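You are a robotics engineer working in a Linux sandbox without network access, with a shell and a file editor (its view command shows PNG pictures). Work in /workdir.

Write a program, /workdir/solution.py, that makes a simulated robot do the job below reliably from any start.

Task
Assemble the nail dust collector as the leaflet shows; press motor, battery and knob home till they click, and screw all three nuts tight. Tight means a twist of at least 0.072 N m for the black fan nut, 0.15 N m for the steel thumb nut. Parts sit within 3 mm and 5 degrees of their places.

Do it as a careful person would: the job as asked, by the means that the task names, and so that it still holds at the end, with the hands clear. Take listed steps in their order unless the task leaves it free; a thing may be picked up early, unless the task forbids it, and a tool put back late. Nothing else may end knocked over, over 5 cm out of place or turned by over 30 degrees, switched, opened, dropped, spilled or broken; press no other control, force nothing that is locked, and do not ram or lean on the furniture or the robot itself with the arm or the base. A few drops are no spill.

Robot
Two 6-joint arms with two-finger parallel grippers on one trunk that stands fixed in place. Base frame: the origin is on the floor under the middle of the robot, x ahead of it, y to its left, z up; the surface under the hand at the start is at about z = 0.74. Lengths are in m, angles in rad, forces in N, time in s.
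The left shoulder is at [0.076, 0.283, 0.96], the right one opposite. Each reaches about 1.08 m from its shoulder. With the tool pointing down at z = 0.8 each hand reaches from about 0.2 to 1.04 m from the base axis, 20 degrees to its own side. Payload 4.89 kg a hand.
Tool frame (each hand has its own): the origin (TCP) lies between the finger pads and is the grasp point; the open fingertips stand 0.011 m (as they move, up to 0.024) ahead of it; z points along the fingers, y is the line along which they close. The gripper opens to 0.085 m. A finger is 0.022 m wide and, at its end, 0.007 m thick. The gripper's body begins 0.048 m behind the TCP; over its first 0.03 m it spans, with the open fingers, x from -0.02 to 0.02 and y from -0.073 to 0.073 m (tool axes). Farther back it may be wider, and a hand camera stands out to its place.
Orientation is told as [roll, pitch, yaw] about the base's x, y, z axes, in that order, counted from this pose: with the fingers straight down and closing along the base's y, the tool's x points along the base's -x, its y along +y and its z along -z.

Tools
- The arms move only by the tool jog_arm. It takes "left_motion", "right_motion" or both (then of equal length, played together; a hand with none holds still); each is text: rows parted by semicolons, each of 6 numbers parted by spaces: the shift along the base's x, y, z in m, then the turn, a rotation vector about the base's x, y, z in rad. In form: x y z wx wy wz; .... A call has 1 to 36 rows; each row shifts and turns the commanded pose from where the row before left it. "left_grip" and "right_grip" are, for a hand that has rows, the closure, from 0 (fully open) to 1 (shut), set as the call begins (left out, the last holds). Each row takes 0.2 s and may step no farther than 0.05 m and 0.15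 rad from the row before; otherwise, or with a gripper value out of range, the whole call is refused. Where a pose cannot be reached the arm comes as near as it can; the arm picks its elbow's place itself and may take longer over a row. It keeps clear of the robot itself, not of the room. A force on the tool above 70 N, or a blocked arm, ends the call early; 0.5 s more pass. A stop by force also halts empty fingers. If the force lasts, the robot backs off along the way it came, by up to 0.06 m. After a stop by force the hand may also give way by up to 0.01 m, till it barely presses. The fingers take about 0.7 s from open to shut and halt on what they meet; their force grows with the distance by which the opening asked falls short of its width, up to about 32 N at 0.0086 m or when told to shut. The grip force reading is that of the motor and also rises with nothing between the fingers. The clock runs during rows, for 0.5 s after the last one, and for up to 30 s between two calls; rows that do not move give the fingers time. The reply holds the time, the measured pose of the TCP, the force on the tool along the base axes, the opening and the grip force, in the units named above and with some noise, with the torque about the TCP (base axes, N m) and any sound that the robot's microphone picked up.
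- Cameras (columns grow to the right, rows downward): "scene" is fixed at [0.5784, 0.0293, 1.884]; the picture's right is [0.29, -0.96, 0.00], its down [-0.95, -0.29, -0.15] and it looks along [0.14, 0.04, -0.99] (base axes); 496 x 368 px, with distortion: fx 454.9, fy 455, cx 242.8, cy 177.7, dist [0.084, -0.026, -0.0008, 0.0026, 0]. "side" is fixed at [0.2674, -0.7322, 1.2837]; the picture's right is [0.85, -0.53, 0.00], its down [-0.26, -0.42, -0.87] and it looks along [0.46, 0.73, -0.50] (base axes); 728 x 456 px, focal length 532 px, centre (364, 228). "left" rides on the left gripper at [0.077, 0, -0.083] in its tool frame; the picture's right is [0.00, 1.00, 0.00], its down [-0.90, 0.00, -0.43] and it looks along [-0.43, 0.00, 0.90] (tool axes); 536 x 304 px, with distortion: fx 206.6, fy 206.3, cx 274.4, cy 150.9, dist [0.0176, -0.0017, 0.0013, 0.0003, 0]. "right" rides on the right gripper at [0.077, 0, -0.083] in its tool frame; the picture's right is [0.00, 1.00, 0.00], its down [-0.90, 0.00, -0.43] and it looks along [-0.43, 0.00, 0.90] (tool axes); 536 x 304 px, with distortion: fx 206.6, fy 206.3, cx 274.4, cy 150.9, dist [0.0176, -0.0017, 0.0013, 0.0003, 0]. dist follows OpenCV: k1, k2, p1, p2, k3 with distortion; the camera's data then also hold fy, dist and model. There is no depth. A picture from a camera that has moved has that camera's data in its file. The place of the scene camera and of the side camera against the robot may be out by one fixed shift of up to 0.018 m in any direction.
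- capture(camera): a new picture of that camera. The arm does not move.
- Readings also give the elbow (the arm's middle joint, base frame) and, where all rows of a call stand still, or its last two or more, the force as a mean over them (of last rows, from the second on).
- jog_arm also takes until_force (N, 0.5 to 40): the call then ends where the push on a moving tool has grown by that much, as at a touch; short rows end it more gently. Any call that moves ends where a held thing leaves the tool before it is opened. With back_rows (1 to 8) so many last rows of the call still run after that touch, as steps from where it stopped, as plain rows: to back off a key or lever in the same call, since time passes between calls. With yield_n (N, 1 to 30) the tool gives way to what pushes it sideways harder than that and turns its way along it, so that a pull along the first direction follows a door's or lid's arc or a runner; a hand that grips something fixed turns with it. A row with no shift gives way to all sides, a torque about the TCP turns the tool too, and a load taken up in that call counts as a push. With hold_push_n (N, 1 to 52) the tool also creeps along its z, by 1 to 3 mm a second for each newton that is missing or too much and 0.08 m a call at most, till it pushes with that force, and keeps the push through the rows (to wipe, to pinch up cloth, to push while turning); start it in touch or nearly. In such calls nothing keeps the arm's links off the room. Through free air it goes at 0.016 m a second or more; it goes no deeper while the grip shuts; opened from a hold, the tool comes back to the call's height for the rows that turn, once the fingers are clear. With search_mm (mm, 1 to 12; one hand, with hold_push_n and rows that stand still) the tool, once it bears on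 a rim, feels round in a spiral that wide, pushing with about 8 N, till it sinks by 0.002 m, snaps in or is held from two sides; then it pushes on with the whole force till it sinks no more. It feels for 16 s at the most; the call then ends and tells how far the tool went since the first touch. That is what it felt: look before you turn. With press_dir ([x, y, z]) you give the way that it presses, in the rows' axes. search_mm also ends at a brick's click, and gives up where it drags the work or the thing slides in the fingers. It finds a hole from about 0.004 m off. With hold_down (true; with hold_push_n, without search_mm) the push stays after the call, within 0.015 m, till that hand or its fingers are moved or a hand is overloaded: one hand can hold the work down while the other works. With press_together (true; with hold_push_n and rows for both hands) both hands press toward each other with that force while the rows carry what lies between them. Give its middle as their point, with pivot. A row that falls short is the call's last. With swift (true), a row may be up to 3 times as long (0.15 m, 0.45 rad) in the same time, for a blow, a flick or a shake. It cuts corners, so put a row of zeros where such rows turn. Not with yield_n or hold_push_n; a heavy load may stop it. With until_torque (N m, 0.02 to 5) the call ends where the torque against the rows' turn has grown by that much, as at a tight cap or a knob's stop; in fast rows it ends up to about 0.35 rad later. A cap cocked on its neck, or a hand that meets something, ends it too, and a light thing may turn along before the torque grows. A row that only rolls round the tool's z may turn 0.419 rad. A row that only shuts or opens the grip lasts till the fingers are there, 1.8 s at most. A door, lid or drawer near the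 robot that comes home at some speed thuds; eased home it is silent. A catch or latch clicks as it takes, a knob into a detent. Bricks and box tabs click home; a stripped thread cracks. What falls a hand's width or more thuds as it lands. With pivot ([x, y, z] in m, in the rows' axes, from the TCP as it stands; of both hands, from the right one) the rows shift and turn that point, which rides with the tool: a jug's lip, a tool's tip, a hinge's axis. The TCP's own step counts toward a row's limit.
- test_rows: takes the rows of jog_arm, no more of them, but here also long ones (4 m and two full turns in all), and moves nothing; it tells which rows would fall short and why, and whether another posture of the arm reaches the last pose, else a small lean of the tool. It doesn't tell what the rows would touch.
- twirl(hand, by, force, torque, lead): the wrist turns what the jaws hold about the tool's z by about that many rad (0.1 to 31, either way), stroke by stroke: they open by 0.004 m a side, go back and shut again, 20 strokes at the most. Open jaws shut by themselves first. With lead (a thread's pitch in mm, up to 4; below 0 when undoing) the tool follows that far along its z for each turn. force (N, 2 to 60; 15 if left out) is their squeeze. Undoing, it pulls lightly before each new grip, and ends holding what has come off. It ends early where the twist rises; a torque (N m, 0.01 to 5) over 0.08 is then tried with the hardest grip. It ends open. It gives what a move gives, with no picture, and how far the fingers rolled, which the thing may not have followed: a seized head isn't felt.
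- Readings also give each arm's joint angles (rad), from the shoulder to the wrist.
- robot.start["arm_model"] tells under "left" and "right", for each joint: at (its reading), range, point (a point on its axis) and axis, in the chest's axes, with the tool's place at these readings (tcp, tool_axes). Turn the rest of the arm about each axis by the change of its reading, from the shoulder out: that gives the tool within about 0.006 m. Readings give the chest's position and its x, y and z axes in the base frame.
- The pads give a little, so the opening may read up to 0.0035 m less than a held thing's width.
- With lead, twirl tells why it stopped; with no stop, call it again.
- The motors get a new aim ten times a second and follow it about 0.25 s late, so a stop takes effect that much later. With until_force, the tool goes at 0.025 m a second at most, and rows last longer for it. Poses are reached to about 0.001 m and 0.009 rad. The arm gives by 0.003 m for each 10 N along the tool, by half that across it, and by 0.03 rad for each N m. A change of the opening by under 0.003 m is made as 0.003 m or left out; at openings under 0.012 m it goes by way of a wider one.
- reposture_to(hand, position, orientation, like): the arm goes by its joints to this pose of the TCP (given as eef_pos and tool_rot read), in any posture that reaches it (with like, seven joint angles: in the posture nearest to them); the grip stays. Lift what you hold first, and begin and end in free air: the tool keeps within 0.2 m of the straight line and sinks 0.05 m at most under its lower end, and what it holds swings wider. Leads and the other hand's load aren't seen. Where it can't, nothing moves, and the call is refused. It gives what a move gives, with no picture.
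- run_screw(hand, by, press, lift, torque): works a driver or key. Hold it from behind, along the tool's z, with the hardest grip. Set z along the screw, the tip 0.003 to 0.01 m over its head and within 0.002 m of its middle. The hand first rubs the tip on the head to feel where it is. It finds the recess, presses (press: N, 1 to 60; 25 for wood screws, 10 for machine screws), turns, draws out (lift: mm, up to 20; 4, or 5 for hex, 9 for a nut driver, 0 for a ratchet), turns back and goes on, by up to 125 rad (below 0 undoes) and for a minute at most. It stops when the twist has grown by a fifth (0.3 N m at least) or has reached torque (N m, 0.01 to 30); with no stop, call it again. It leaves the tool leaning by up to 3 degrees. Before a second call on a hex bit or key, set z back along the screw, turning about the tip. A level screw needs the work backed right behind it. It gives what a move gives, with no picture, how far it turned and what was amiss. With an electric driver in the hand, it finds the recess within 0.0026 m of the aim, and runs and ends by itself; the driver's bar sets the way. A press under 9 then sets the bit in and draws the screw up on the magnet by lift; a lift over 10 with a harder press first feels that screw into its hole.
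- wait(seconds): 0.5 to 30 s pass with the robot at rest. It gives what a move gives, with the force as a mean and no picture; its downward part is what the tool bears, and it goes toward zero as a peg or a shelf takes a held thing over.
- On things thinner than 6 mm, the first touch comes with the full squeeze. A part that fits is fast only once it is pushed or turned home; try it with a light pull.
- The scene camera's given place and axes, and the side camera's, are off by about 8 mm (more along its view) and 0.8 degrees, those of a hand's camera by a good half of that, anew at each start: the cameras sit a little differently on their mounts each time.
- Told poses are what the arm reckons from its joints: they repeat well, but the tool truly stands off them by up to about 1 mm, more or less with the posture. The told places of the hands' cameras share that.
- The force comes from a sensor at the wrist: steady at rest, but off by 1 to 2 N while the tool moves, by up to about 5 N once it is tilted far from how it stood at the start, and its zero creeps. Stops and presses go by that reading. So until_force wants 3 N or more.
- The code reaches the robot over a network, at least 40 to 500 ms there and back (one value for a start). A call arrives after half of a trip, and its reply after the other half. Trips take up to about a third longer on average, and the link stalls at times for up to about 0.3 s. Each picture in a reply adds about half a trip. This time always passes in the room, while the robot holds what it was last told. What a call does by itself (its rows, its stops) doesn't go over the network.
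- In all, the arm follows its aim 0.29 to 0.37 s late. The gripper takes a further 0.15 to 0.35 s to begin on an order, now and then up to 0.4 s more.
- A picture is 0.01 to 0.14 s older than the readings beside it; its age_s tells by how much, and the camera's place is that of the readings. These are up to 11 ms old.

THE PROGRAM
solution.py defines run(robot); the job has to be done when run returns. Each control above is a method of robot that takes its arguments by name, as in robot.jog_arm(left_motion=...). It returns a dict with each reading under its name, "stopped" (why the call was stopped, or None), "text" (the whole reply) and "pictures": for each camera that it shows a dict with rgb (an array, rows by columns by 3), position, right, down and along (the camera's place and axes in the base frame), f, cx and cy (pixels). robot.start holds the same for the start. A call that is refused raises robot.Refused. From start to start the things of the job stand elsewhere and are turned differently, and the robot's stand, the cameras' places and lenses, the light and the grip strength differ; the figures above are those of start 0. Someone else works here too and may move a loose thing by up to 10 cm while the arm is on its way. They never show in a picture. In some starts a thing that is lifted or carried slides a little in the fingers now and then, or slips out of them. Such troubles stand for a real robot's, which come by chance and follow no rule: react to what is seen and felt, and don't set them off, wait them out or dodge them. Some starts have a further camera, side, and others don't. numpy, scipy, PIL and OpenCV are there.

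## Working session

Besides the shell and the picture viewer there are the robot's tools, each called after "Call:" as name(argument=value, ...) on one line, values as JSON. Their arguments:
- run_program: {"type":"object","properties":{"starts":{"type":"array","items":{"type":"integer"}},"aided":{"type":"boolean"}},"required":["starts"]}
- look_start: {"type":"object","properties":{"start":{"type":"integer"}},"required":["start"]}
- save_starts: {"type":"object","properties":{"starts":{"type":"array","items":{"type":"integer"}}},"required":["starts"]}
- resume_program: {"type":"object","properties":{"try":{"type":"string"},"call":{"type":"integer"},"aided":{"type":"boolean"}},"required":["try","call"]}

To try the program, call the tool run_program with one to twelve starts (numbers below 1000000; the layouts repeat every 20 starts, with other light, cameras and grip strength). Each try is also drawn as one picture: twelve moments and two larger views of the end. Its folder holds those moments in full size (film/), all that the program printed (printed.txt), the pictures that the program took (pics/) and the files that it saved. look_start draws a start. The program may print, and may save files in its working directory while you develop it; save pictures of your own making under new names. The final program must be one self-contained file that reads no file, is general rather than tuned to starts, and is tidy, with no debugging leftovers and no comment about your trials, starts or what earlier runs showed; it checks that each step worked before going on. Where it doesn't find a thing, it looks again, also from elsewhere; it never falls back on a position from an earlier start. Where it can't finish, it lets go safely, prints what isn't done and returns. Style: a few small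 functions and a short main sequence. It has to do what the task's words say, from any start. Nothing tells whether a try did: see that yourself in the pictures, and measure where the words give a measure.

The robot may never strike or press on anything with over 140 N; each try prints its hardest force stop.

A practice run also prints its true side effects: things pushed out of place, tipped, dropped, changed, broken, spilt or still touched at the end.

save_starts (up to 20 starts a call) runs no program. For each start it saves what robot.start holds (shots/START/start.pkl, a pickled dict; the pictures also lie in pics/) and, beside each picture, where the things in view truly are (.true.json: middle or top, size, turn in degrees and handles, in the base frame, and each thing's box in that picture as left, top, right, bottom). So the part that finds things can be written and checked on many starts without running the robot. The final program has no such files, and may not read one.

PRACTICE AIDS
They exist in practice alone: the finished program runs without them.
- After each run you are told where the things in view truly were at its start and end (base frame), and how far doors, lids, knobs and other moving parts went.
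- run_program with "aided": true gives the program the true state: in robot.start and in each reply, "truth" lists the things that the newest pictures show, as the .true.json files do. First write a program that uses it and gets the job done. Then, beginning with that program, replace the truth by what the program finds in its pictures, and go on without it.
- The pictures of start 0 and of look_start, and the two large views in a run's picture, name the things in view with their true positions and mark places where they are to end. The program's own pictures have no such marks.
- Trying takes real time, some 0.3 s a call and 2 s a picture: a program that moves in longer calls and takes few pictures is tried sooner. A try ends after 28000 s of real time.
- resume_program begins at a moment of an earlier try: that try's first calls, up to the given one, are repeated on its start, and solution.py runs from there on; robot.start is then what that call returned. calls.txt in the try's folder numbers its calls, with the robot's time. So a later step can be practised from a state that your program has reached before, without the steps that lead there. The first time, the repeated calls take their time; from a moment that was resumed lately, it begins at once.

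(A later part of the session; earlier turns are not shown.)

```bash
cd /workdir; cat src/30_hand.py src/40_bench.py
```

```text
# ---------------------------------------------------------------- the hands

DOWN = np.diag([-1.0, 1.0, -1.0])
CAMERA = Pose(np.array([0.07686, 0, -0.0831]),
              Rotation.from_matrix([[0, -0.9027, -0.4302], [1, 0, 0], [0, -0.4302, 0.9027]]).as_matrix())
OPEN = 0.0851
WRIST, REACH = 0.242, 0.805
SWING = 2.35
GIVE = 0.15 * MM
STILL = np.zeros(6)


class Trouble(Exception):
    def __init__(self, why, dropped=None):
        super().__init__(why)
        self.dropped = dropped


def tip_reach(opening):
    """How far the fingertips stand ahead of the TCP."""
    return np.interp(opening / MM, [0, 25, 38, 48, 59, 72, 85], [24, 23.8, 22.7, 21.3, 19.1, 15.6, 10.9]) * MM


def finger_solids(opening):
    w, tip = opening / MM / 2, tip_reach(opening) / MM
    for s in (-1, 1):
        yield prism(plate(22, 7, 0, s * (w + 3.5)), tip - 38, tip)
        yield np.vstack([at(plate(15, 6, 0, s * (w + 7)), tip - 6),
                         prism(plate(28, 22, 0, s * (w + 13)), tip - 58, tip - 38)])
        yield np.vstack([prism(plate(30, 14, 0, s * (w + 23)), tip - 52, tip - 44), at(plate(40, 52, 0, s * 48), -70)])


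@cache
def hand_points(opening):
    """Points all over the fingers, the wrist and the camera, in the tool's frame."""
    wrist, camera = prism(disc(45, sides=8), -220, -75), prism(plate(44, 44, 80), -125, -72)
    return Shape([*finger_solids(opening), wrist, camera], spacing=6).points


def facing(yaw, pitch=0.0):
    return turn(Z * yaw) @ turn(Y * pitch) @ DOWN


def heading(tool_R):
    return Pose(None, tool_R @ DOWN).yaw


class Hand:
    """One arm with its gripper and camera; its load is a thing in the tool's frame."""

    def __init__(self, robot, side, sounds):
        self.robot, self.side, self.sounds = robot, side, sounds
        self.sign = 1 if side == "left" else -1
        self.shoulder = np.add(robot.start["chest position"], robot.start["arm_model"][side]["point"][0])
        self.mount, self.white, self.camera_offsets, self.casts = upright(0, 0, 0), None, [], []
        self.load = None
        self.read(robot.start)
        self.aim = self.pose

    def call(self, control, **arguments):
        try:
            reply = control(**arguments)
        except self.robot.Refused as refusal:
            raise Trouble(refusal)
        self.sounds.extend(sound for sound in ("snap", "pop") if sound in str(reply.get("heard")))
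        return reply

    def read(self, reply):
        rot = Rotation.from_euler("xyz", reply[self.side + "_tool_rot"]).as_matrix()
        self.pose = Pose(np.array(reply[self.side + "_eef_pos"], float), rot @ DOWN)
        self.opening = reply[self.side + "_grip_width"]
        self.force = np.array(reply[self.side + "_wrist_force"], float)
        self.twist = reply[self.side + "_wrist_torque"][2]

    def jog(self, rows, opening=None, **options):
        """Plays the rows; returns why they were stopped, or None."""
        if opening is not None:
            options[self.side + "_grip"] = float(np.clip(1 - opening / OPEN, 0, 1))
        options[self.side + "_motion"] = "; ".join(" ".join(f"{v:.5f}" for v in row) for row in rows)
        reply = self.call(self.robot.jog_arm, **options)
        self.read(reply)
        for row in rows:
            self.aim = self.aim.moved(row[:3]).turned(row[3:])
        trust = 1.0 if reply["stopped"] or "hold_push_n" in options else 0.4 * (not np.any(rows[-1]))
        self.aim = self.aim.moved(trust * (self.pose.p - self.aim.p)).turned(
            trust * turn_of(self.pose.R @ self.aim.R.T))
        if self.load and (self.opening < 8 * MM or "left the tool" in str(reply["stopped"])):
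            load = self.let_go(16 * MM)
            raise Trouble(f"the {load.kind.name} slipped out", Thing(load.kind, self.pose @ load.pose))
        return reply["stopped"]

    def poses_along(self, goals, step):
        """A way through the goals; the wrist turns by way of straight ahead, never past its end."""
        poses = [self.aim]
        for goal in goals:
            here = poses[-1]
            yaw, swing = heading(here.R), heading(goal.R) - heading(here.R)
            lean = turn(-Z * yaw) @ here.R
            tip, shift = turn_of(turn(-Z * (yaw + swing)) @ goal.R @ lean.T), goal.p - here.p
            count = math.ceil(max(np.linalg.norm(shift) / step, math.hypot(swing, *tip) / 0.135) - 1e-6)
            poses += [Pose(here.p + shift * t, turn(Z * (yaw + swing * t)) @ turn(tip * t) @ lean)
                      for t in np.linspace(0, 1, count + 1)[1:]]
        return poses

    def rows_along(self, goals, step):
        poses = self.poses_along(goals, step)
        return [np.r_[b.p - a.p, turn_of(b.R @ a.R.T)] for a, b in zip(poses, poses[1:])]

    def go(self, *goals, step=0.04, opening=None):
        rows = self.rows_along(goals, step) + [STILL]
        for i in range(0, len(rows), 36):
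            stopped = self.jog(rows[i:i + 36], opening)
            if stopped:
                raise Trouble(stopped)

    def feel(self, goal, force=5, step=1.5 * MM):
        """Moves gently toward the goal; tells whether it touched something."""
        rows = self.rows_along([goal], step) or [STILL]
        return any(self.jog(rows[i:i + 36], until_force=force) for i in range(0, len(rows), 36))

    def push(self, force, **search):
        self.jog([STILL] * 10, hold_push_n=force, **search)

    def press(self, force):
        """Pushes hard, and eases off again."""
        self.push(force)
        self.push(4)

    def roll(self, angle, **options):
        """Turns about the tool's own axis, clockwise from above; returns why it was stopped, or None."""
        count = max(1, math.ceil(abs(angle) / 0.4))
        return self.jog([np.r_[0, 0, 0, self.aim.R[:, 2] * angle / count]] * count, **options)

    def rest_twist(self):
        """The twist that the sensor reads while the fingers hold nothing."""
        readings = []
        for _ in range(4):
            self.jog([STILL])
            readings.append(self.twist)
        return np.mean(readings)

    def set_opening(self, opening):
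        self.jog([STILL] * 4, opening)

    def let_go(self, gap=8 * MM):
        load, self.load = self.load, None
        self.set_opening(self.opening + gap)
        return load

    def body(self):
        """Points all over the hand and its load, in the tool's frame."""
        points = hand_points(round(self.opening, 2))
        return np.vstack([points, self.load.corners, self.load.pose(self.load.kind.shape.points)]) if self.load else points

    def bearing(self, pose):
        """The way in which the arm points when the tool has this pose."""
        x, y, _ = pose(-Z * WRIST) - self.shoulder
        return math.atan2(y, x) + self.sign * math.asin(0.134 / max(0.134, math.hypot(x, y)))

    def joints(self, pose):
        """The wrist's three joints when the tool has this pose; the forearm ends at the last."""
        across = turn(Z * self.bearing(pose)) @ Y
        return np.cumsum([pose(-Z * WRIST), -0.1 * unit(np.cross(pose.R[:, 2], across)), 0.127 * self.sign * across], 0)

    def stretch(self, pose):
        return np.linalg.norm(self.joints(pose)[-1] - self.shoulder)

    def leftmost(self, pose):
        return max(self.joints(pose)[-1, 1] + 0.054, pose(self.body())[:, 1].max())

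    def within_reach(self, pose):
        way = (self.shoulder - pose.p) * [1, 1, 0]
        return pose.moved(unit(way) * max(0, self.stretch(pose) - REACH + 0.02))

    def look(self):
        view = View(self.call(self.robot.capture, camera=self.side)["pictures"][self.side], self)
        self.camera_offsets.append(view.told.p - self.pose(CAMERA.p))
        view.told = view.told.moved(-np.median(self.camera_offsets[-9:], axis=0))
        view.tool = view.told @ CAMERA.inverse()
        view.free[-len(view.free) // 9:] = 0
        view.blank(*(view.tool(solid) for solid in finger_solids(self.opening)))
        self.casts.append(view.cast())
        self.white = np.median(self.casts[:9], axis=0)
        return view


# ---------------------------------------------------------------- what stands where

OVER_ALL = TABLE + 0.12
HIGH = TABLE + 0.31
AROUND_HOUSING = [((0, 0.08), 0.22, 0, 0.1), ((0, -0.08), 0.22, 0, 0.1), ((0, 0), 0.2, -1.4, 0),
                  ((0, 0), 0.2, 0, -0.45), ((0, 0), 0.2, 1.4, 0.3), ((0.02, 0), 0.18, 0, 0.44)]
AROUND_PART = [(0.9, -0.25), (-0.9, -0.25), (0, 0.25), (1.4, 0.15), (-1.4, 0.15), (0, 0.6),
               (2.0, -0.1), (-2.0, -0.1), (0.2, -0.15), (0.7, 0.4), (-0.7, 0.4)]


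class Bench:
    """The table as last seen, and the moves that need to know of it."""

    def __init__(self, robot):
        sounds = []
        self.hands = [Hand(robot, side, sounds) for side in ("right", "left")]
        self.hand = self.housing = self.leaflet = None
        self.boards, self.loose, self.done, self.decoys, self.fumbles = [], [], [], [], []
        self.wall, self.surveys = math.inf, 0

    @property
    def fixtures(self):
        return [thing for thing in (self.housing, self.leaflet, *self.boards) if thing]

    def seat(self, step):
        return self.housing.pose @ upright(*np.multiply(step.seat, MM))

    def park(self, hand):
        self.travel(hand, Pose(np.array([0.45, 0.38 * hand.sign, HIGH]), DOWN), OPEN)

    def use(self, hand):
        if self.hand not in (None, hand):
            self.park(self.hand)
        self.hand = hand
        return hand

    def rise(self, points):
        """How far the points have to go up, or may come down, to pass just over what is near them."""
        shortfall = TABLE - points[:, 2].min()
        for thing in [self.housing, *self.boards, *self.loose]:
            near = beyond(ConvexHull(thing.corners[:, :2]).equations, points[:, :2]) < 0.025
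            shortfall = max(shortfall, thing.corners[:, 2].max() - points[near, 2].min(initial=math.inf))
        return shortfall + 0.015

    def way(self, hand, corners):
        """Poses along the corners: an empty hand goes over everything, a load no higher than it must."""
        body, poses = hand.body(), hand.poses_along(corners, 0.02 if hand.load else 0.035)
        needed = [pose.p[2] + (self.rise(pose(body)) if hand.load else max(0, OVER_ALL - pose(body)[:, 2].min()))
                  for pose in poses]
        heights = np.minimum(np.maximum.accumulate(needed), np.maximum.accumulate(needed[::-1])[::-1])
        return [pose.moved(Z * (z - pose.p[2])) for pose, z in zip(poses, heights)]

    def travel(self, hand, goal, opening=None):
        """Takes the hand to the goal by a short and low way that keeps clear of the leaflet."""
        def price(way):
            room = np.array([self.leaflet.distance(pose(hand.body())).min() for pose in way])
            return 1000 * (0.02 - room).clip(0).sum() + sum(pose.p[2] - TABLE for pose in way)

        ways = [self.way(hand, [hand.aim.moved(-X * back), goal.moved(-X * back), goal]) for back in (0, 0.05, 0.12)]
        way = min(ways, key=price) if self.leaflet else ways[0]
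        if way[0].p[2] > hand.aim.p[2] + MM:
            hand.go(way[0], step=0.015)
        hand.go(*way[1:], step=0.025 if hand.load else 0.045, opening=opening)
        if abs(way[-1].p[2] - goal.p[2]) > MM:
            hand.go(goal, step=0.015)

    def look_from(self, hand, pose):
        while hand.leftmost(pose) > self.wall - 0.025:
            pose = pose.moved(-Y * 0.005)
        pose = hand.within_reach(pose)
        while self.leaflet and self.leaflet.distance(pose(hand_points(OPEN))).min() < 0.02:
            pose = pose.moved([-0.01, 0, 0.005])
        self.travel(hand, pose, OPEN)
        return hand.look()

    def look_at(self, hand, point, distance, yaw, pitch):
        R = facing(yaw, pitch)
        return self.look_from(hand, Pose(point - R @ CAMERA(Z * distance), R))

    def look_down(self, hand, places, yaw=0.0):
        return [self.look_from(hand, Pose(np.array([np.clip(x, 0.33, 0.82), y * hand.sign, HIGH]), facing(yaw, 0.15)))
                for x, y in places]

    def find_housing(self, hand):
        kind = self.housing.kind if self.housing else KINDS["housing"]
        for y, yaw in ((0.1, 0), (0.0, 0.5), (0.05, -0.5)):
            views = self.look_down(hand, [(x, y) for x in (0.45, 0.62, 0.79)], yaw)
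            found = recognise(views, kind, [[0.3, -0.35], [1.1, 0.35]], floors=[TABLE], least=0.45)
            if found:
                self.housing = replace(found, pose=upright(*found.pose.p[:2], TABLE, found.pose.yaw), views=())
                return
        raise Trouble("the housing is not to be seen")

    def find_wall(self, hand):
        """The wall at the table's left end shows as a dark seam."""
        x, ys = self.housing.pose.p[0], np.arange(0.4, 0.85, 0.002)
        view, = self.look_down(hand, [(x - 0.22, 0.27)])
        grid = np.stack(np.meshgrid(np.arange(x - 0.3, x + 0.05, 0.005), ys, TABLE), -1).reshape(-1, 3)
        px = view.project(grid).reshape(len(ys), -1, 2)
        light, seen = np.log(view.sample(view.image, px).mean(2)), view.sample(view.free, px, cv2.BORDER_CONSTANT)
        dip = ((np.minimum(light[12:], light[:-12]) - light[6:-6]).clip(-0.03, 0.03) * seen[12:] * seen[:-12]).mean(1)
        if dip.max() > 0.005:
            self.wall = ys[6 + dip.argmax()]

    def calibrate(self, hand):
        """Learns how the hand's camera sits on its mount, from pictures all round the housing."""
        middle = self.housing.pose(Z * 0.06)
        views = [self.look_at(hand, middle + [x, y * hand.sign, 0], *how) for (x, y), *how in AROUND_HOUSING]
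        pose = fit(views, HOUSING, self.housing.pose, ON_TABLE, (14, 12, 10, 8, 6, 4, 3, 2, 2, 2), eye=hand)
        self.housing = replace(self.housing, pose=upright(*pose.p[:2], TABLE, pose.yaw), views=views[2:])
        return edge_match(views, HOUSING, pose) > 0.4

    def refit_housing(self, views):
        """Follows the housing where it has slid a little; tells whether it was made out."""
        shape, was = self.housing.kind.shape, self.housing.pose
        turns = [turn(Z * yaw) @ was.R for yaw in np.arange(-0.12, 0.13, 0.03)]
        pose = max((fit(views, shape, start, RESTING, (7, 5, 4, 3, 2, 2))
                    for start in [was, *guesses(views, shape, turns, self.housing.middle, 0.02, [TABLE])[:2]]),
                   key=lambda pose: edge_match(views, shape, pose))
        if min(edge_match([view], shape, pose) for view in views) < 0.25:
            return False
        self.housing = replace(self.housing, pose=upright(*pose.p[:2], TABLE, pose.yaw), views=views)
        return True

    def see_housing(self, hand):
        """Looks where exactly the housing stands now; returns the pictures."""
        for _ in range(3):
            views = [self.look_at(hand, self.housing.pose(Z * 0.06), 0.21, *how) for how in ((0.7, 0), (-0.7, 0.3))]
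            if self.refit_housing(views):
                return views
            self.find_housing(hand)
        raise Trouble("the housing is not to be made out")

    def survey(self, hand):
        x, shift = self.housing.pose.p[0], 0.03 * (self.surveys % 3)
        places = [(x - 0.25, 0.36), (x - 0.07, 0.4), (x + 0.12, 0.36), (x + 0.12, 0.12), (x - 0.07, 0.08), (x - 0.25, 0.12)]
        return self.look_down(hand, np.add(places, [-shift, shift]))

    def find_leaflet(self, views):
        kind, point = KINDS["leaflet"], self.housing.pose.p + [0.25, 0, 0.1]
        near = sorted(views, key=lambda view: np.linalg.norm(view.tool.p - point))[:4]
        facing_us = [turn(Z * (yaw - math.pi / 2)) for yaw in np.arange(-0.3, 0.31, 0.02)]
        poses = [fit(near, kind.shape, pose, ON_TABLE, (9, 7, 5, 4, 3, 2, 2))
                 for pose in guesses(near, kind.shape, facing_us, point, 0.16, [TABLE])[:3]]
        self.leaflet = best_of(Thing(kind, pose, edge_match(near, kind.shape, pose)) for pose in poses)

    def find_boards(self, views):
        for side in (-0.68, 0.68):
            half = self.housing.pose.p[:2] + np.sort([[-0.36, 0], [0.28, side]], axis=0)
            self.boards += filter(None, [recognise(views, KINDS["board"], half, floors=[TABLE])])

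    def known_besides(self, kind):
        return [self.leaflet, *self.loose, *(decoy for decoy in self.decoys[-2:] if decoy.kind is kind)]

    def take_stock(self, views):
        """Finds the parts that are still to be fitted."""
        self.loose, self.surveys = [], self.surveys + 1
        area = self.housing.pose.p[:2] + [[-0.36, -0.68], [0.28, 0.68]]
        for step in sorted(STEPS[len(self.done):], key=lambda step: list(KINDS).index(step.name)):
            others = [self.housing, *self.known_besides(step.kind)]
            self.loose += filter(None, [recognise(views, step.kind, area, others, least=0.22)])

    def get_to_know(self):
        for hand in self.hands:
            self.park(hand)
        views = []
        for hand in self.hands:
            self.use(hand)
            if not self.housing:
                self.find_housing(hand)
            if not self.calibrate(hand):
                hand.mount = upright(0, 0, 0)
                self.find_housing(hand)
                if not self.calibrate(hand):
                    raise Trouble(f"the {hand.side} camera does not make out the housing")
            if hand.side == "left":
                self.find_wall(hand)
            views += self.survey(hand)
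        self.find_leaflet(views)
        self.find_boards(views)
        self.take_stock(views)

    def whereabouts(self, kind):
        """The likeliest place of such a part; where the table shows none, it may lie on the housing."""
        if all(thing.kind is not kind for thing in self.loose):
            order = sorted(self.hands, key=lambda hand: hand is not self.hand)
            self.take_stock([view for hand in order for view in self.survey(self.use(hand))])
        things = [thing for thing in self.loose if thing.kind is kind]
        if not things:
            self.decoys = []
        return max(things, key=lambda thing: thing.score or 1, default=Thing(kind, self.housing.pose))

    def forget(self, thing):
        self.loose = [other for other in self.loose if other is not thing]

    def look_round(self, hand, place, skip):
        """Three pictures of the place, from sides where the housing doesn't hide it."""
        for z in (0.015, 0.045, 0.11):
            point = np.r_[place, TABLE + z]
            sides = [how for how in AROUND_PART if not self.housing.hides(point, point - facing(*how) @ CAMERA.R[:, 2])]
            if len(sides) > 2:
                break
        return [self.look_at(hand, point, 0.23, *sides[(3 * skip + i) % len(sides)]) for i in range(3)]

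    def search(self, views, thing):
        """The thing where it was or near there: on the table, or else on or in something that stands there."""
        kind, place, others = thing.kind, np.r_[thing.middle[:2], TABLE + 4 * MM], self.known_besides(thing.kind)
        floors = FLOORS if any(board.distance(place[None]) < 0 for board in self.boards) else FLOORS[::-1]
        found = judged(views, kind, thing.pose, floors)
        searches = [(place[:2] + [[-0.15], [0.15]], [self.housing, *others], floors, LIKELY)]
        others += [Thing(kind, self.seat(step)) for step in self.done if step.kind is kind]
        for host in (self.housing, *self.loose):
            searches += [([host.corners.min(0), host.corners.max(0)], [other for other in others if other is not host],
                          [host.pose.p[2] + shelf * MM], 0.45)
                         for shelf in host.kind.shelves if host.distance(place[None]) < 0.05]
        for search in searches:
            if found.score < SURE:
                found = best_of(filter(None, [found, recognise(views, kind, *search)]))
        turned_over = kind.two_faced and not thing.score and found.pose.R[:, 2] @ thing.pose.R[:, 2] < -0.1
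        return found.flipped() if turned_over else found

    def inspect(self, hand, thing):
        """Looks at a loose thing from close by; returns it as it lies now, or None."""
        self.forget(thing)
        misses = len(self.fumbles)
        for _ in range(4):
            seen = self.search(self.look_round(hand, thing.middle[:2], misses), thing)
            if seen.score < LIKELY:
                misses += 1
            elif math.dist(seen.middle[:2], thing.middle[:2]) > 0.03:
                thing = replace(seen, score=thing.score)
            else:
                self.loose.append(seen)
                return seen
        self.decoys += [thing] * bool(thing.score)
        return None

    def fumbled(self, thing, tool, why):
        """Notes a grasp that failed; after three, the thing is taken to be something else."""
        self.fumbles.append(tool)
        if len(self.fumbles) % 3 == 0:
            self.forget(thing)
            self.decoys.append(thing)
        return Trouble(f"the {thing.kind.name} {why}")

    def free_spot(self, radius):
        """A place in front of the housing with room for a thing of this radius."""
        x, y, _ = self.housing.pose.p
        spots = np.mgrid[x - 0.3 + radius:x - 0.1:0.01, y - 0.18:y + 0.18:0.01, TABLE:TABLE + 1].reshape(3, -1).T
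        room = np.min([thing.distance(spots + Z * 4 * MM) for thing in self.fixtures + self.loose], axis=0)
        return spots[np.argmax(room.clip(0, radius + 0.07) - 0.1 * abs(spots[:, 1]) - 0.02 * abs(spots[:, 0] - x + 0.21))]

    def record(self, step):
        """From now on the part belongs to the housing's shape."""
        self.done.append(step)
        shape, part, seat = self.housing.kind.shape, step.kind.shape, upright(*np.multiply(step.seat, MM))
        solids, marks = [seat(solid) for solid in part.solids], [seat(mark) for mark in part.marks]
        if step.name == "grille":
            shape = Shape(shape.solids + solids, shape.marks + marks, shape.screens, spacing=3)
        else:
            shape = Shape(shape.solids, shape.marks, shape.screens + [np.vstack(solids)], spacing=3)
        self.housing = replace(self.housing, kind=replace(self.housing.kind, shape=shape))
```

```bash
cd /workdir; cat src/50_job.py; cat dev/debug.py dev/drops.py dev/strokes.py
```

```text
# ---------------------------------------------------------------- taking and setting down

LEAST_PITCH, MOST_PITCH = -0.55, 0.85


@dataclass
class Grasp:
    price: float
    tool: Pose
    width: float
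    square: bool = False    # the part is then held as for fitting
    opening: float = OPEN


def righting(lean):
    """The wrist's pitch that stands a load upright, or as nearly as may be."""
    return np.clip(-lean, LEAST_PITCH, MOST_PITCH)


def square_grasps(step, pose):
    period, width, up = step.kind.period, step.width * MM, pose.R[:, 2]
    if pose.tilt < (0.55 if period else 0.1):
        for angle, higher in product(np.arange(0, 6.2, period or math.pi / 12), (0, 3, 6.5)):
            y = pose.R @ turn(Z * (step.across + angle)) @ X
            tcp = pose(Z * ((step.tips + higher) * MM + tip_reach(width)))
            yield Grasp(3 * higher, Pose(tcp, np.c_[np.cross(up, y), y, -up]), width, square=True)


def slanted_grasps(kind, pose):
    """Grasps for a part that lies askew or in a cramped place, and has to be set down again first."""
    handle, up = kind.shape.solids[kind.handle], pose.R[:, 2]
    centre = pose((handle.min(0) + handle.max(0)) / 2)
    for angle in np.arange(0, 6.2, kind.period / 2 or math.pi / 12):
        across = turn(Z * angle) @ X
        y, width = pose.R @ across, np.ptp(handle @ across)
        yaw = math.atan2(-y[0], y[1])
        for pitch in np.linspace(LEAST_PITCH, MOST_PITCH, 8) if abs(y[2]) < 0.3 and width < 0.07 else ():
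            R, lean = facing(yaw, pitch), wrap(math.atan2(up @ turn(Z * yaw) @ X, up[2]) - pitch)
            price = 25 + 40 * abs(y[2]) + 5 * (pitch ** 2 + righting(lean) ** 2)
            price += 120 * max(0, abs(lean + righting(lean)) - 0.25)
            for depth, aside in product((6, 3, 0), (0, -4, 4, -8, 8)):
                tcp = centre + R @ [aside * MM, 0, depth * MM - tip_reach(width)]
                yield Grasp(price + 3 * (6 - depth) + 0.2 * aside ** 2, Pose(tcp, R), width)


def leaning(bench, hand, grasp):
    """The grasp itself and, near the wall or the end of the arm's reach, the same with the wrist leaning back."""
    yield grasp
    tool, tips = grasp.tool, grasp.tool(Z * (tip_reach(grasp.width) - 3 * MM))
    for axis, cramped in ((X, hand.leftmost(tool) > bench.wall - 0.015), (-Y, hand.stretch(tool) > REACH)):
        for lean in (0.1, 0.2, 0.35, 0.55) if cramped else ():
            leant = Pose(tips + turn(axis * lean) @ (tool.p - tips), turn(axis * lean) @ tool.R)
            yield Grasp(grasp.price + 20 + 30 * lean + 250 * abs(leant.R[2, 1] - tool.R[2, 1]), leant, grasp.width)


def strain(bench, hand, tool):
    """A price for how near the pose is to the arm's limits and to the wall."""
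    yaw = heading(tool.R)
    return (abs(yaw) + 200 * (hand.stretch(tool) > REACH) + 30 * max(0, 10 - (bench.wall - hand.leftmost(tool)) / MM)
            + 1000 * (abs(yaw) > SWING + 0.2 or abs(yaw - hand.bearing(tool)) > 2.9))


def crowding(hand, tool, opening, obstacles):
    """A price for how near the hand comes to the obstacles on its way to the pose."""
    points = np.vstack([tool(hand_points(opening)), hand.joints(tool) - Z * 0.07])
    points = np.vstack([points - tool.R[:, 2] * back for back in (0, 0.02, 0.045)])
    room = np.array([obstacle.clearance(points) for obstacle in obstacles]) / MM
    return (0.15 * (10 - room) ** 2 + 100 * (1.2 - room).clip(0)).sum()


def priced(bench, hand, thing, grasp, limit):
    """The grasp with a wide and with a narrow opening, at its whole price, if that may be under the limit."""
    tool, shut = grasp.tool, grasp.tool(hand_points(round(grasp.width, 3)))
    price = grasp.price + strain(bench, hand, tool) + 100 * max(0, 1.2 - (shut[:, 2].min() - TABLE) / MM)
    price += sum(40 for failed in bench.fumbles
                 if math.dist(failed.p, tool.p) < 5 * MM and np.linalg.norm(turn_of(failed.R.T @ tool.R)) < 0.5)
    obstacles = [other for other in bench.fixtures + bench.loose
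                 if other is not thing and other.distance(tool.p[None]) < 0.25]
    for gap, extra in ((16 * MM, 0), (8 * MM, 4)) if price < limit else ():
        opening = round(min(grasp.width + gap, OPEN), 3)
        extra += 100 * max(0, 0.5 - thing.clearance(tool(hand_points(opening))) / MM)
        yield replace(grasp, price=price + extra + crowding(hand, tool, opening, obstacles), opening=opening)


def best_grasp(bench, hand, step, thing):
    best = Grasp(math.inf, None, 0)
    for grasp in sorted([*square_grasps(step, thing.pose), *slanted_grasps(step.kind, thing.pose)], key=lambda g: g.price):
        for way in leaning(bench, hand, grasp) if grasp.price < best.price else ():
            best = min([best, *priced(bench, hand, thing, way, best.price)], key=lambda g: g.price)
    if best.price > 1000:
        raise bench.fumbled(thing, hand.aim, "lies where the fingers can't get at it")
    return best


def take(bench, hand, step, thing):
    """Grips the part, after a last look from just above it; tells whether it is held as for fitting."""
    shape, grasp = thing.kind.shape, best_grasp(bench, hand, step, thing)
    tool, level = grasp.tool, abs(thing.pose.R[2, 2]) > 0.999999
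    bench.travel(hand, tool.moved(-tool.R[:, 2] * 0.045), grasp.opening)
    view = hand.look()
    pose = fit([*thing.views, view], shape, thing.pose, RESTING if level else FREELY, (3, 2, 2))
    if edge_match([view], shape, pose) < 0.2:
        raise bench.fumbled(thing, tool, "is not where it was")
    shift = (pose(shape.middle) - thing.middle) * [1, 1, not level]
    tool = tool.moved(shift)
    hand.go(tool.moved(-tool.R[:, 2] * 0.035))
    if hand.feel(tool, force=6, step=4 * MM):
        raise bench.fumbled(thing, tool, "can't be reached: the fingers met something")
    hand.go(tool)
    hand.set_opening(0)
    if abs(hand.opening - grasp.width) > 4 * MM:
        hand.set_opening(grasp.opening)
        raise bench.fumbled(thing, tool, "was missed")
    middle, R = tool.R.T @ (thing.middle + shift - hand.pose.p) * [1, 0, 1], tool.R.T @ thing.pose.R
    R = turn(np.cross(R[:, 2], unit(R[:, 2] * [1, 0, 1]))) @ R
    hand.load, bench.fumbles = Thing(thing.kind, Pose(middle - R @ shape.middle, R)), []
    bench.forget(thing)
    return grasp.square


def set_down(bench, hand):
    """Stands the load on a free spot, as upright as the wrist can make it."""
    load, opening = hand.load, round(min(hand.opening + 16 * MM, OPEN), 3)
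    spot, up = bench.free_spot(load.kind.shape.radius), DOWN @ load.pose.R[:, 2]
    tools = [Pose(np.r_[(spot - R @ load.middle)[:2], TABLE - (hand.body() @ R[2]).min()], R)
             for R in (facing(yaw, righting(math.atan2(up[0], up[2]))) for yaw in np.linspace(-1.5, 1.5, 7))]
    tool = min(tools, key=lambda tool: strain(bench, hand, tool)
               + crowding(hand, tool, opening, bench.fixtures + bench.loose))
    bench.travel(hand, tool.moved(Z * 0.015))
    hand.feel(tool.moved(-Z * 3 * MM), force=4)
    hand.go(hand.aim.moved(Z * 0.5 * MM))
    hand.let_go(16 * MM)
    bench.loose.append(Thing(load.kind, tool @ load.pose))
    hand.go(hand.aim.moved(-tool.R[:, 2] * 0.04), step=0.01)


def tool_over(seat, step):
    return Pose(seat(Z * ((step.tips + step.meets + 10) * MM + tip_reach(step.width * MM))), DOWN)


def fetch(bench, step):
    """Gets the part squarely into a hand that reaches its seat; returns that hand."""
    for _ in range(6):
        thing, goal = bench.whereabouts(step.kind), tool_over(bench.seat(step), step)
        there = Pose(thing.middle, DOWN)
        hand = bench.use(min(bench.hands, key=lambda hand: hand.stretch(there) + 0.2 * (hand.stretch(goal) > REACH)
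                             + 10 * max(0, hand.stretch(there) - REACH + 0.04)))
        if not any(view.eye is hand for view in bench.housing.views):
            bench.see_housing(hand)
        thing = bench.inspect(hand, thing)
        if thing:
            reaches = hand.stretch(goal) <= max(REACH, min(other.stretch(goal) for other in bench.hands))
            if take(bench, hand, step, thing) and reaches:
                return hand
            set_down(bench, hand)
    raise Trouble(f"the {step.name} was not found or could not be stood upright")


def draw_near(bench):
    """Where a seat is beyond both arms, slides the housing a little toward the robot by its rim."""
    beyond = max(min(hand.stretch(tool_over(bench.seat(step), step)) for hand in bench.hands) for step in STEPS) - REACH
    if beyond < -5 * MM:
        return
    rim = min((bench.housing.pose(np.array([-10, y, 80]) * MM) for y in (-69.5, 69.5)), key=lambda point: point[0])
    tool = Pose(rim, facing(wrap(bench.housing.pose.yaw, math.pi)))
    room = min(bench.housing.distance(thing.corners + X * 0.045).min() for thing in bench.loose) + 0.04
    shift = -X * np.clip(min(beyond + 0.015, room), 0, 0.04)
    hand = bench.hand
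    bench.travel(hand, tool.moved(Z * 0.025), 45 * MM)
    if not hand.feel(tool):
        hand.set_opening(0)
        hand.go(hand.aim.moved(shift), step=3 * MM)
        hand.let_go(16 * MM)
        bench.housing.pose = bench.housing.pose.moved(shift)
    bench.see_housing(hand)


# ---------------------------------------------------------------- fitting

PROBES = at(np.vstack([[-0.5, 0], disc(1.5, -0.5, sides=6)]), 0)


def check_load(hand, view):
    """Allows for a load that has slid down the fingers; one that has turned or shifted won't do."""
    shape, was = hand.load.kind.shape, view.tool @ hand.load.pose
    along_fingers = [0.15 * MM, 0.15 * MM, 5 * MM, 0.003, 0.003, 0.003]
    slid = max((fit([view], shape, was.moved(-Z * drop * MM), along_fingers, (4, 3, 2, 2)) for drop in (0, 4, 8, 12)),
               key=lambda pose: edge_match([view], shape, pose) - 5 * abs(pose.p[2] - was.p[2]))
    match, free = (edge_match([view], shape, pose) for pose in (slid, fit([view], shape, slid, FREELY)))
    if match < max(0.15, 0.45 * free):
        raise Trouble(f"the {hand.load.kind.name} has shifted in the fingers")
    if was.p[2] - slid.p[2] > 1.5 * MM:
        hand.load.pose = hand.load.pose.moved(Z * (was.p[2] - slid.p[2]))


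def seated_tool(bench, hand, step):
    """The tool's pose when the load is in its seat."""
    seat, held = bench.seat(step), hand.load.pose
    yaw, period = SWING if step.twist else 0.0, step.kind.period
    if period:
        yaw += wrap(seat.yaw - Pose(None, DOWN @ held.R).yaw - yaw, period)
    return Pose(seat.p - facing(yaw) @ held.p, facing(yaw))


def height(hand, tool):
    return (hand.pose.p[2] - tool.p[2]) / MM


def misfit(hand, why):
    """The trouble with a load that won't go on; a two-faced one is then taken to be upside down."""
    if hand.load.kind.two_faced:
        hand.load = hand.load.flipped()
    return Trouble(f"the {hand.load.kind.name} {why}")


def lower(hand, step, tool):
    """Lowers the load from just over its seat until it touches; returns the height at which it did."""
    for _ in range(2):
        hand.go(tool.moved(Z * (step.meets + 5) * MM), step=5 * MM)
    hand.feel(tool.moved(-Z * 3 * MM))
    return height(hand, tool)


def probe_in(hand, step, tool):
    """Tries a nut at one place after another; it is lifted in between, so as not to drag the work."""
    for aside in PROBES @ tool.R.T:
        if lower(hand, step, tool.moved(aside)) > step.rests + 2:
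            hand.push(5)
        if height(hand, tool) < step.rests + 2.4:
            return
        hand.go(hand.aim.moved(Z * 6 * MM))


def search_in(hand, step, tool):
    if step.rests + 2 < lower(hand, step, tool) < step.meets - 2.5:
        hand.push(12 if step.click else 7)
    if height(hand, tool) > step.rests + 2:
        hand.push(12 if step.click else 5, search_mm=4)


def bring_in(bench, hand, step):
    """Lowers the load into its guide, feeling round for it if need be; returns the seated tool pose."""
    for attempt in range(3):
        bench.travel(hand, seated_tool(bench, hand, step).moved(Z * (step.meets + 18) * MM))
        view = hand.look()
        check_load(hand, view)
        view.blank(view.tool(hand.load.corners))
        if step.kind.shape.radius < 0.06 and not bench.refit_housing([view, *bench.housing.views * (not attempt)]):
            bench.housing.views = ()
            raise Trouble("the housing is not where it was")
        tool = seated_tool(bench, hand, step)
        if step.click:
            hand.sounds.clear()
        (probe_in if step.twist and attempt < 2 else search_in)(hand, step, tool)
        if height(hand, tool) < step.rests + 2.4:
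            return tool
        hand.go(hand.aim.moved(Z * (step.meets + 18 - height(hand, tool)) * MM), step=4 * MM)
    raise misfit(hand, "does not find its way in")


def press_home(hand):
    for force in (30, 45):
        hand.press(force)
        if hand.sounds[-1:] == ["snap"]:
            hand.let_go()
            return
    raise misfit(hand, "does not click")


def tighten(hand, step, zero):
    """Turns the nut on in small steps until the twist is well over its due; tells whether it got there."""
    felt = [0, 0, 0]
    while len(felt) < 24 and sorted(felt)[-3] < 1.5 * step.twist and (len(felt) < 12 or max(felt) > 0.06):
        hand.roll(0.7 * step.twist)
        felt.append(hand.twist - zero)
    return sorted(felt)[-3] > 1.1 * step.twist


def screw(hand, step, tool):
    """Runs the nut down stroke by stroke, bearing on it and following its sideways pull, and tightens it."""
    if height(hand, tool) < 1.8:
        raise misfit(hand, "slides over the thread")
    axis = hand.pose(hand.load.pose.p)
    grip = Pose(np.r_[axis[:2], tool(hand.load.pose.p)[2] + (step.tips + 2.5) * MM + tip_reach(step.width * MM)], tool.R)
    for _ in range(18):
        hand.jog([np.r_[-Z * 3 * MM, 0, 0, 0]])
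        seated = hand.roll(heading(hand.aim.R) + SWING, until_torque=0.08)
        pull = hand.force
        hand.let_go()
        grip = grip.moved((pull - hand.force) * [1, 1, 0] * GIVE)
        hand.roll(heading(hand.aim.R) - SWING)
        hand.go(grip)
        zero = hand.rest_twist() if seated else 0
        hand.set_opening(0)
        if abs(hand.opening - step.width * MM) > 3 * MM:
            hand.set_opening((step.width + 8) * MM)
            raise Trouble(f"the {step.name} is off its thread", Thing(step.kind, upright(*axis)))
        if seated and tighten(hand, step, zero):
            hand.let_go()
            return
    if hand.feel(grip.moved(Z * 0.012), force=4):
        print(f"The {step.name} is on its thread but may not be tight.")
        hand.let_go()
        return
    hand.load = Thing(step.kind, grip.inverse() @ upright(*axis))
    raise misfit(hand, "does not take the thread")


def press_again(bench, hand, step):
    """If a catch was last heard to open, presses on the part with shut fingers until it clicks again."""
    top = bench.seat(step)(Z * (step.kind.shape.corners[:, 2].max() + tip_reach(0)))
    tool = Pose(top, hand.aim.R)
    for force in (20, 30, 45):
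        if hand.sounds[-1:] == ["pop"]:
            hand.go(hand.aim.moved(Z * (15 - height(hand, tool)) * MM), step=0.01)
            hand.go(tool.moved(Z * 10 * MM), opening=0)
            if hand.feel(tool.moved(-Z * 4 * MM)):
                hand.press(force)
    if hand.sounds[-1:] == ["pop"]:
        print(f"A catch under the {step.name} may be open.")
    hand.sounds.clear()


def check_place(bench, hand, step):
    """Looks at a part that lies loosely in its place, and takes it again if it is off."""
    views = bench.see_housing(hand)
    seat, shape = bench.seat(step), step.kind.shape
    starts = [seat.turned(Z * yaw) for yaw in (np.arange(0, step.kind.period, 0.15) if step.kind.period < 1 else [0])]
    pose = max((fit(views, shape, start, FREELY) for start in starts), key=lambda pose: edge_match(views, shape, pose))
    off = seat.inverse() @ pose
    if edge_match(views, shape, pose) < 0.25:
        raise Trouble(f"the {step.name} is not in its place")
    if np.linalg.norm(off.p[:2]) > 2.4 * MM or off.p[2] > 4 * MM or off.tilt > 0.07:
        take(bench, hand, step, Thing(step.kind, pose, views=views))
        raise Trouble(f"the {step.name} sat askew")


def back_off(bench, trouble):
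    """Gets the hand out of what it was doing, and stands its load on the table."""
    hand, bench.housing.views = bench.hand, ()
    bench.loose += filter(None, [trouble.dropped])
    hand.jog([STILL] * 3)
    if hand.load:
        set_down(bench, hand)
    elif hand.aim.p[2] < OVER_ALL:
        hand.go(hand.aim.moved(-hand.aim.R[:, 2] * 0.02), step=5 * MM)


def put_in(bench, hand, step):
    tool = bring_in(bench, hand, step)
    if step.click:
        press_home(hand)
    elif step.twist:
        screw(hand, step, tool)
    else:
        hand.let_go()
        return check_place(bench, hand, step)
    press_again(bench, hand, step)
    bench.see_housing(hand)


def install(bench, step):
    last = None
    for _ in range(12):
        try:
            if last:
                back_off(bench, last)
            put_in(bench, fetch(bench, step), step)
            return bench.record(step)
        except Trouble as trouble:
            last = trouble
    raise last


def finish(bench):
    """Lets go of anything still held and takes the hands away."""
    for hand in sorted(bench.hands, key=lambda hand: hand is not bench.hand) * 2:
        try:
            if hand.load:
                set_down(bench, hand)
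            bench.park(hand)
        except Trouble as trouble:
            print(f"While clearing the {hand.side} hand: {trouble}.")


def run(robot):
    bench = Bench(robot)
    try:
        bench.get_to_know()
        draw_near(bench)
        for step in STEPS:
            install(bench, step)
    except Exception as trouble:
        print(f"Stopped: {trouble}. Not fitted:", ", ".join(step.name for step in STEPS[len(bench.done):]))
    finish(bench)


# ================= development logging only
import pickle, time, traceback, re
np.set_printoptions(suppress=True,precision=1,linewidth=170)
NOW=[0.]; NV=[0]; TRUTH={}; NCALL=[0]; LOGF=open('log.txt','w')
def log(*a): print('%d@%.0f'%(NCALL[0],NOW[0]),*a,file=LOGF,flush=True)
def fmt(p): return '%s y%.1f t%.1f'%(p.p*1e3,np.degrees(p.yaw),np.degrees(p.tilt))
def th(t): return 'None' if t is None else '%s %s s%.2f'%(t.kind.name,fmt(t.pose),t.score)
CAP=[2300]; LOUD=[0]
class Cap(BaseException): pass
class Spy:
    def __init__(s,r): s.r=r
    def __getattr__(s,k): return getattr(s.r,k)
    def capture(s,**kw):
        NCALL[0]+=1; r=s.r.capture(**kw); s.last=r; return r
    def jog_arm(s,**kw):
        NCALL[0]+=1
        if NOW[0]>CAP[0]: raise Cap()
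        try: r=s.r.jog_arm(**kw)
        except Exception as e: log('REFUSED',e,str(kw)[:300]); raise
        NOW[0]=r['time_s']; side='left' if 'left_motion' in kw else 'right'; o={k:v for k,v in kw.items() if 'motion' not in k and 'grip' not in k}
        if o or r['stopped'] or r.get('heard') or LOUD[0]:
            extra=[l for l in r['text'].split('\n') if 'went since' in l]
            log('   ',side[0],o,np.array(r[side+'_eef_pos'])*1e3,'yaw %.2f'%r[side+'_tool_rot'][2],'F',np.array(r[side+'_wrist_force']),'T',np.array(r[side+'_wrist_torque'])*100,'w %.1f ff %.0f'%(r[side+'_grip_width']*1e3,r[side+'_finger_force']),'HEARD '+str(r['heard']) if r.get('heard') else '',re.sub(r'stopped in row (\d+) \(.*?\): ',r'r\1 ',re.sub('the force on the tool changed.*','touch',re.sub('the torque grew.*','torque',r['stopped'] or '')))[:110],*extra)
        return r
_look=Hand.look
def look(self):
    v=_look(self); v.n=NV[0]; NV[0]+=1
    pickle.dump(dict(rgb=v.rgb,told=(v.told.p,v.told.R),f=v.f,centre=v.centre,dist=v.dist,opening=self.opening,side=self.side,white=self.white,mount=(self.mount.p,self.mount.R),time=NOW[0],call=NCALL[0],truth=self.robot.last.get('truth'),load=self.load and (self.load.kind.name,self.load.pose.p,self.load.pose.R)),open('view%03d.pkl'%v.n,'wb'))
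    return v
Hand.look=look
_tinit=Trouble.__init__
def tinit(s,*a): _tinit(s,*a); log('TROUBLE',a[0],*[th(x) for x in a[1:]]); 'was dropped' in str(a[0]) or print('%d@%.0f'%(NCALL[0],NOW[0]),str(a[0])[:70],end='; ')
Trouble.__init__=tinit
def spy(owner,name,before=None,after=None):
    f=owner[name] if isinstance(owner,dict) else getattr(owner,name)
    def g(*a,**k):
        if before: log(name,before(*a,**k))
        t0=time.process_time(); r=f(*a,**k)
        if after: log(name,'->',after(r,*a,**k),'v%d cpu%.0f'%(NV[0]-1,time.process_time()-t0))
        return r
    owner.__setitem__(name,g) if isinstance(owner,dict) else setattr(owner,name,g)
G=globals()
spy(Bench,'find_housing',after=lambda r,b,h:th(b.housing))
spy(Bench,'calibrate',after=lambda r,b,h:'%s %s m%.2f mount %s %s'%(r,fmt(b.housing.pose),edge_match(b.housing.views,HOUSING,b.housing.pose),h.mount.p*1e3,turn_of(h.mount.R)*1e3))
spy(Bench,'refit_housing',after=lambda r,b,vs:'%s %s %s'%(r,fmt(b.housing.pose),['%.2f'%edge_match([v],b.housing.kind.shape,b.housing.pose) for v in vs]))
spy(Bench,'take_stock',after=lambda r,b,vs:'\n      '.join(th(t) for t in [b.leaflet,*b.boards,*b.loose]))
spy(Bench,'inspect',after=lambda r,b,h,t:h.side+' '+th(r))
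spy(Bench,'find_wall',after=lambda r,b,h:b.wall)
spy(Bench,'free_spot',after=lambda r,*a:r*1e3)
spy(G,'install',before=lambda b,s:'=========== '+s.name)
spy(G,'best_grasp',after=lambda r,b,h,s,t:'price %.0f sq %d wall %.0f str %.0f %s head %.2f tilt %.2f w%.0f o%.0f room %s'%(r.price,r.square,min(999,(b.wall-h.leftmost(r.tool))*1e3),h.stretch(r.tool)*1e3,r.tool.p*1e3,heading(r.tool.R),np.arccos(min(1,-r.tool.R[2,2])),r.width*1e3,r.opening*1e3,{x.kind.name:round(float(x.clearance(r.tool(hand_points(r.opening)))*1e3),1) for x in b.fixtures+b.loose if x is not t and x.clearance(r.tool(hand_points(r.opening)))<.01}))
spy(Bench,'search',after=lambda r,b,vs,t:th(r))
spy(G,'take',after=lambda r,b,h,s,t:'w %.1f held %s'%(h.opening*1e3,fmt(Pose(np.zeros(3),DOWN)@h.load.pose)))
def _cl(h,v):
    S=h.load.kind.shape; was=v.tool@h.load.pose; fr=fit([v],S,was,FREELY); sl=fit([v],S,was,[0.15*MM,0.15*MM,5*MM,.003,.003,.003],(4,3,2,2))
    return 'v%d was %.2f slid %.2f dz %.1f free %.2f d %s t%.1f'%(v.n,edge_match([v],S,was),edge_match([v],S,sl),(sl.p[2]-was.p[2])*1e3,edge_match([v],S,fr),(fr.p-was.p)*1e3,np.degrees(fr.tilt))
spy(G,'check_load',before=_cl)
spy(G,'bring_in',after=lambda r,b,h,s:'goal %s off %s'%(r.p*1e3,(h.pose.p-r.p)*1e3))
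spy(G,'set_down',before=lambda b,h:h.side)
spy(G,'draw_near',after=lambda r,b:fmt(b.housing.pose))
_roll=Hand.roll; FELT=[]
def roll(s,a,**k):
    r=_roll(s,a,**k)
    if 0<a<.2 and not k: FELT.append(round(s.twist*100))
    return r
Hand.roll=roll
def _ti(r,h,s,z):
    o='%s zero %.3f %s'%(r,z,FELT); print(s.name,sorted(FELT)[-3:],end='; '); FELT.clear(); return o
spy(G,'tighten',after=_ti)
def _ip(r,b,h,s):
    seat,S,vs=b.seat(s),s.kind.shape,b.housing.views
    p=max((fit(vs,S,seat.turned(Z*y),FREELY) for y in (np.arange(0,.78,.15) if s.name=='impeller' else [0])),key=lambda p:edge_match(vs,S,p)); return '%s m%.2f'%(fmt(seat.inverse()@p),edge_match(vs,S,p))
spy(G,'check_place',after=_ip)
spy(G,'lower',after=lambda r,h,s,t:'%.1f at %s'%(r,(h.pose.p-t.p)[:2]*1e3))
def _guard(owner,name):
    f=owner[name] if isinstance(owner,dict) else getattr(owner,name)
    def g(*a,**k):
        try: return f(*a,**k)
        except Trouble: raise
        except Exception: log(traceback.format_exc()); print(traceback.format_exc()[-700:]); raise
    owner.__setitem__(name,g) if isinstance(owner,dict) else setattr(owner,name,g)
_guard(G,'install'); _guard(G,'draw_near'); _guard(Bench,'get_to_know')
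_run=run
def run(robot):
    try: _run(Spy(robot)); print('END %.0f s, %d calls, %d views'%(NOW[0],NCALL[0],NV[0]))
    except Cap: log('CAP'); print('CAP')
    except Exception: log(traceback.format_exc()); print(traceback.format_exc()[-600:])


# ================= development: let parts fall on the way, to practise picking them up again
RNG=np.random.default_rng(); BUDGET=[0]; LOW=0.2
_travel=Bench.travel
def travel(b,hand,goal,opening=None):
    if hand.load and BUDGET[0]>0 and sys._getframe(1).f_code.co_name=='bring_in':
        BUDGET[0]-=1
        ways=[b.way(hand,[hand.aim.moved(-X*k),goal.moved(-X*k),goal]) for k in (0,.05,.12)]
        way=min(ways,key=lambda w:1000*(0.02-np.array([b.leaflet.distance(p(hand.body())).min() for p in w])).clip(0).sum()+sum(p.p[2]-TABLE for p in w))
        hand.go(way[0],step=0.015); rows=hand.rows_along(way[1:],0.025); k=int(len(rows)*RNG.uniform(LOW,1.0))
        for i in range(0,k,36): hand.jog(rows[i:min(k,i+36)])
        load,hand.load=hand.load,None; where=hand.pose
        hand.jog((rows[k:k+2]+[STILL]*3),hand.opening+RNG.uniform(3,6)*MM); hand.set_opening(hand.opening+10*MM)
        log('DROP',load.kind.name,'%d/%d'%(k,len(rows)),'over',b.housing.pose.inverse()((hand.pose@load.pose).p)*1e3)
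        raise Trouble('the %s was dropped'%load.kind.name,Thing(load.kind,hand.pose@load.pose))
    return _travel(b,hand,goal,opening)
Bench.travel=travel
import sys
def screw(hand,step,tool):
    if height(hand,tool)<1.8: raise misfit(hand,'slides over the thread')
    hand.jog([np.r_[-Z*3*MM,0,0,0]]); hand.roll(heading(hand.aim.R)+SWING,until_torque=0.08); hand.let_go()
_install=install
def install(b,step):
    BUDGET[0]=1; t0=NOW[0]; CAP[0]=NOW[0]+450
    if t0>2300: return
    try: _install(b,step); print('%s ok %.0f'%(step.name,NOW[0]-t0),end='; ')
    except (Trouble,Cap) as e:
        print('%s FAILED %s'%(step.name,e)); log('FAILED',step.name); CAP[0]=1e9; b.done.append(step)
        try: back_off(b,Trouble('giving up'))
        except Trouble: pass
    CAP[0]=1e9


# ================= development: compare ways of turning the fan nut
RNG=np.random.default_rng(); B=[None]
_pi=put_in
def put_in(b,h,s): B[0]=b; _pi(b,h,s)
def screw(hand,step,tool):
    log('BEGIN',list(hand.sounds)); centre=tool.moved((hand.pose.p-tool.p)*[1,1,0])
    for k,d in enumerate(at(disc(1.3,sides=8),0)):
        if 'pop' in hand.sounds[-1:]: break
        hand.go(hand.aim.moved(Z*6*MM)); t0=NOW[0]; n=len(hand.sounds); h1=lower(hand,step,centre.moved(d)); n1=len(hand.sounds)
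        if h1>6.5: hand.push(5,**({'yield_n':2} if k%2 else {}))
        log('PROBE',k%2,'h %.1f %.1f'%(h1,height(hand,tool)),'F',hand.force,hand.sounds[n:n1],hand.sounds[n1:],'t%.1f'%(NOW[0]-t0))
    hand.go(hand.aim.moved(Z*6*MM)); probe_in(hand,step,centre.moved(tool.R[:,0]*.5*MM))
    if height(hand,tool)>6.9: hand.push(5,search_mm=4)
    axis=hand.pose(hand.load.pose.p)
    grip=Pose(np.r_[axis[:2],tool(hand.load.pose.p)[2]+(step.tips+2.5)*MM+tip_reach(step.width*MM)],tool.R)
    for i in range(3):
        hand.jog([np.r_[-Z*3*MM,0,0,0]]); hand.roll(heading(hand.aim.R)+SWING,until_torque=0.08); pull=hand.force; hand.let_go()
        grip=grip.moved((pull-hand.force)*[1,1,0]*GIVE); hand.roll(heading(hand.aim.R)-SWING); hand.go(grip); hand.set_opening(0)
    side=1
    for i in range(80):
        if 'pop' in hand.sounds[-1:]:
            hand.let_go(); s0=hand.sounds[-1]; LOUD[0]=1
            was=B[0].housing.pose; B[0].housing.pose=was.moved((grip.p-B[0].seat(step).p)*[1,1,0])
            press_again(B[0],hand,step); B[0].housing.pose=was; LOUD[0]=0
            hand.go(Pose(grip.p+Z*.025,facing(side*SWING)),opening=.028); hand.jog([STILL]*3); hand.go(Pose(grip.p,facing(side*SWING)),step=.005); hand.go(Pose(grip.p,facing(side*SWING))); hand.set_opening(0)
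        hand.sounds.clear(); way=(i//2)%4; t0=NOW[0]; p0=hand.pose; opt={}
        if way==3 and side<0: way=4
        if way in (0,1): hand.jog([np.r_[-Z*3*MM,0,0,0]])
        opt=[{},dict(yield_n=2),dict(hold_push_n=10,yield_n=2),{},dict(hold_push_n=10)][way]
        try:
            if way==3:
                r=hand.call(hand.robot.twirl,hand=hand.side,by=4.7,force=4,lead=0.8); NCALL[0]+=1; NOW[0]=r['time_s']; hand.read(r); hand.aim=hand.pose; st=r['stopped']; log('TWIRL',r['text'][-150:].replace('\n',' / '))
            else: st=hand.roll(heading(hand.aim.R)+side*SWING,until_torque=0.08,**opt)
        except Trouble: st='refused'
        pull=hand.force; d=hand.pose.p-p0.p; t1=NOW[0]; tw=hand.twist; yaw=heading(hand.pose.R); tilt=np.degrees(np.arccos(min(1,-hand.pose.R[2,2]))); s1=list(hand.sounds)
        hand.set_opening(.028)
        log('STROKE',way,side,'dz %.1f'%(d[2]*1e3),'F',pull-hand.force,'tw %.2f'%tw,'yaw %.2f'%yaw,'t %.1f'%(t1-t0),list(hand.sounds),'STOP' if st else '','d',d[:2]*1e3,'tilt %.1f'%tilt,s1)
        if way in (0,4): grip=grip.moved((pull-hand.force)*[1,1,0]*GIVE)
        elif way!=3: grip=grip.moved((hand.pose.p-grip.p)*[.5,.5,0])
        side=-side
        hand.roll(heading(hand.aim.R)-side*SWING)
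        for _ in range(3):
            hand.go(Pose(grip.p,facing(side*SWING)))
            if abs(hand.pose.p[2]-grip.p[2])<.0008: break
        hand.set_opening(0)
        if NOW[0]>1000: break
    hand.let_go(); raise Cap()
```

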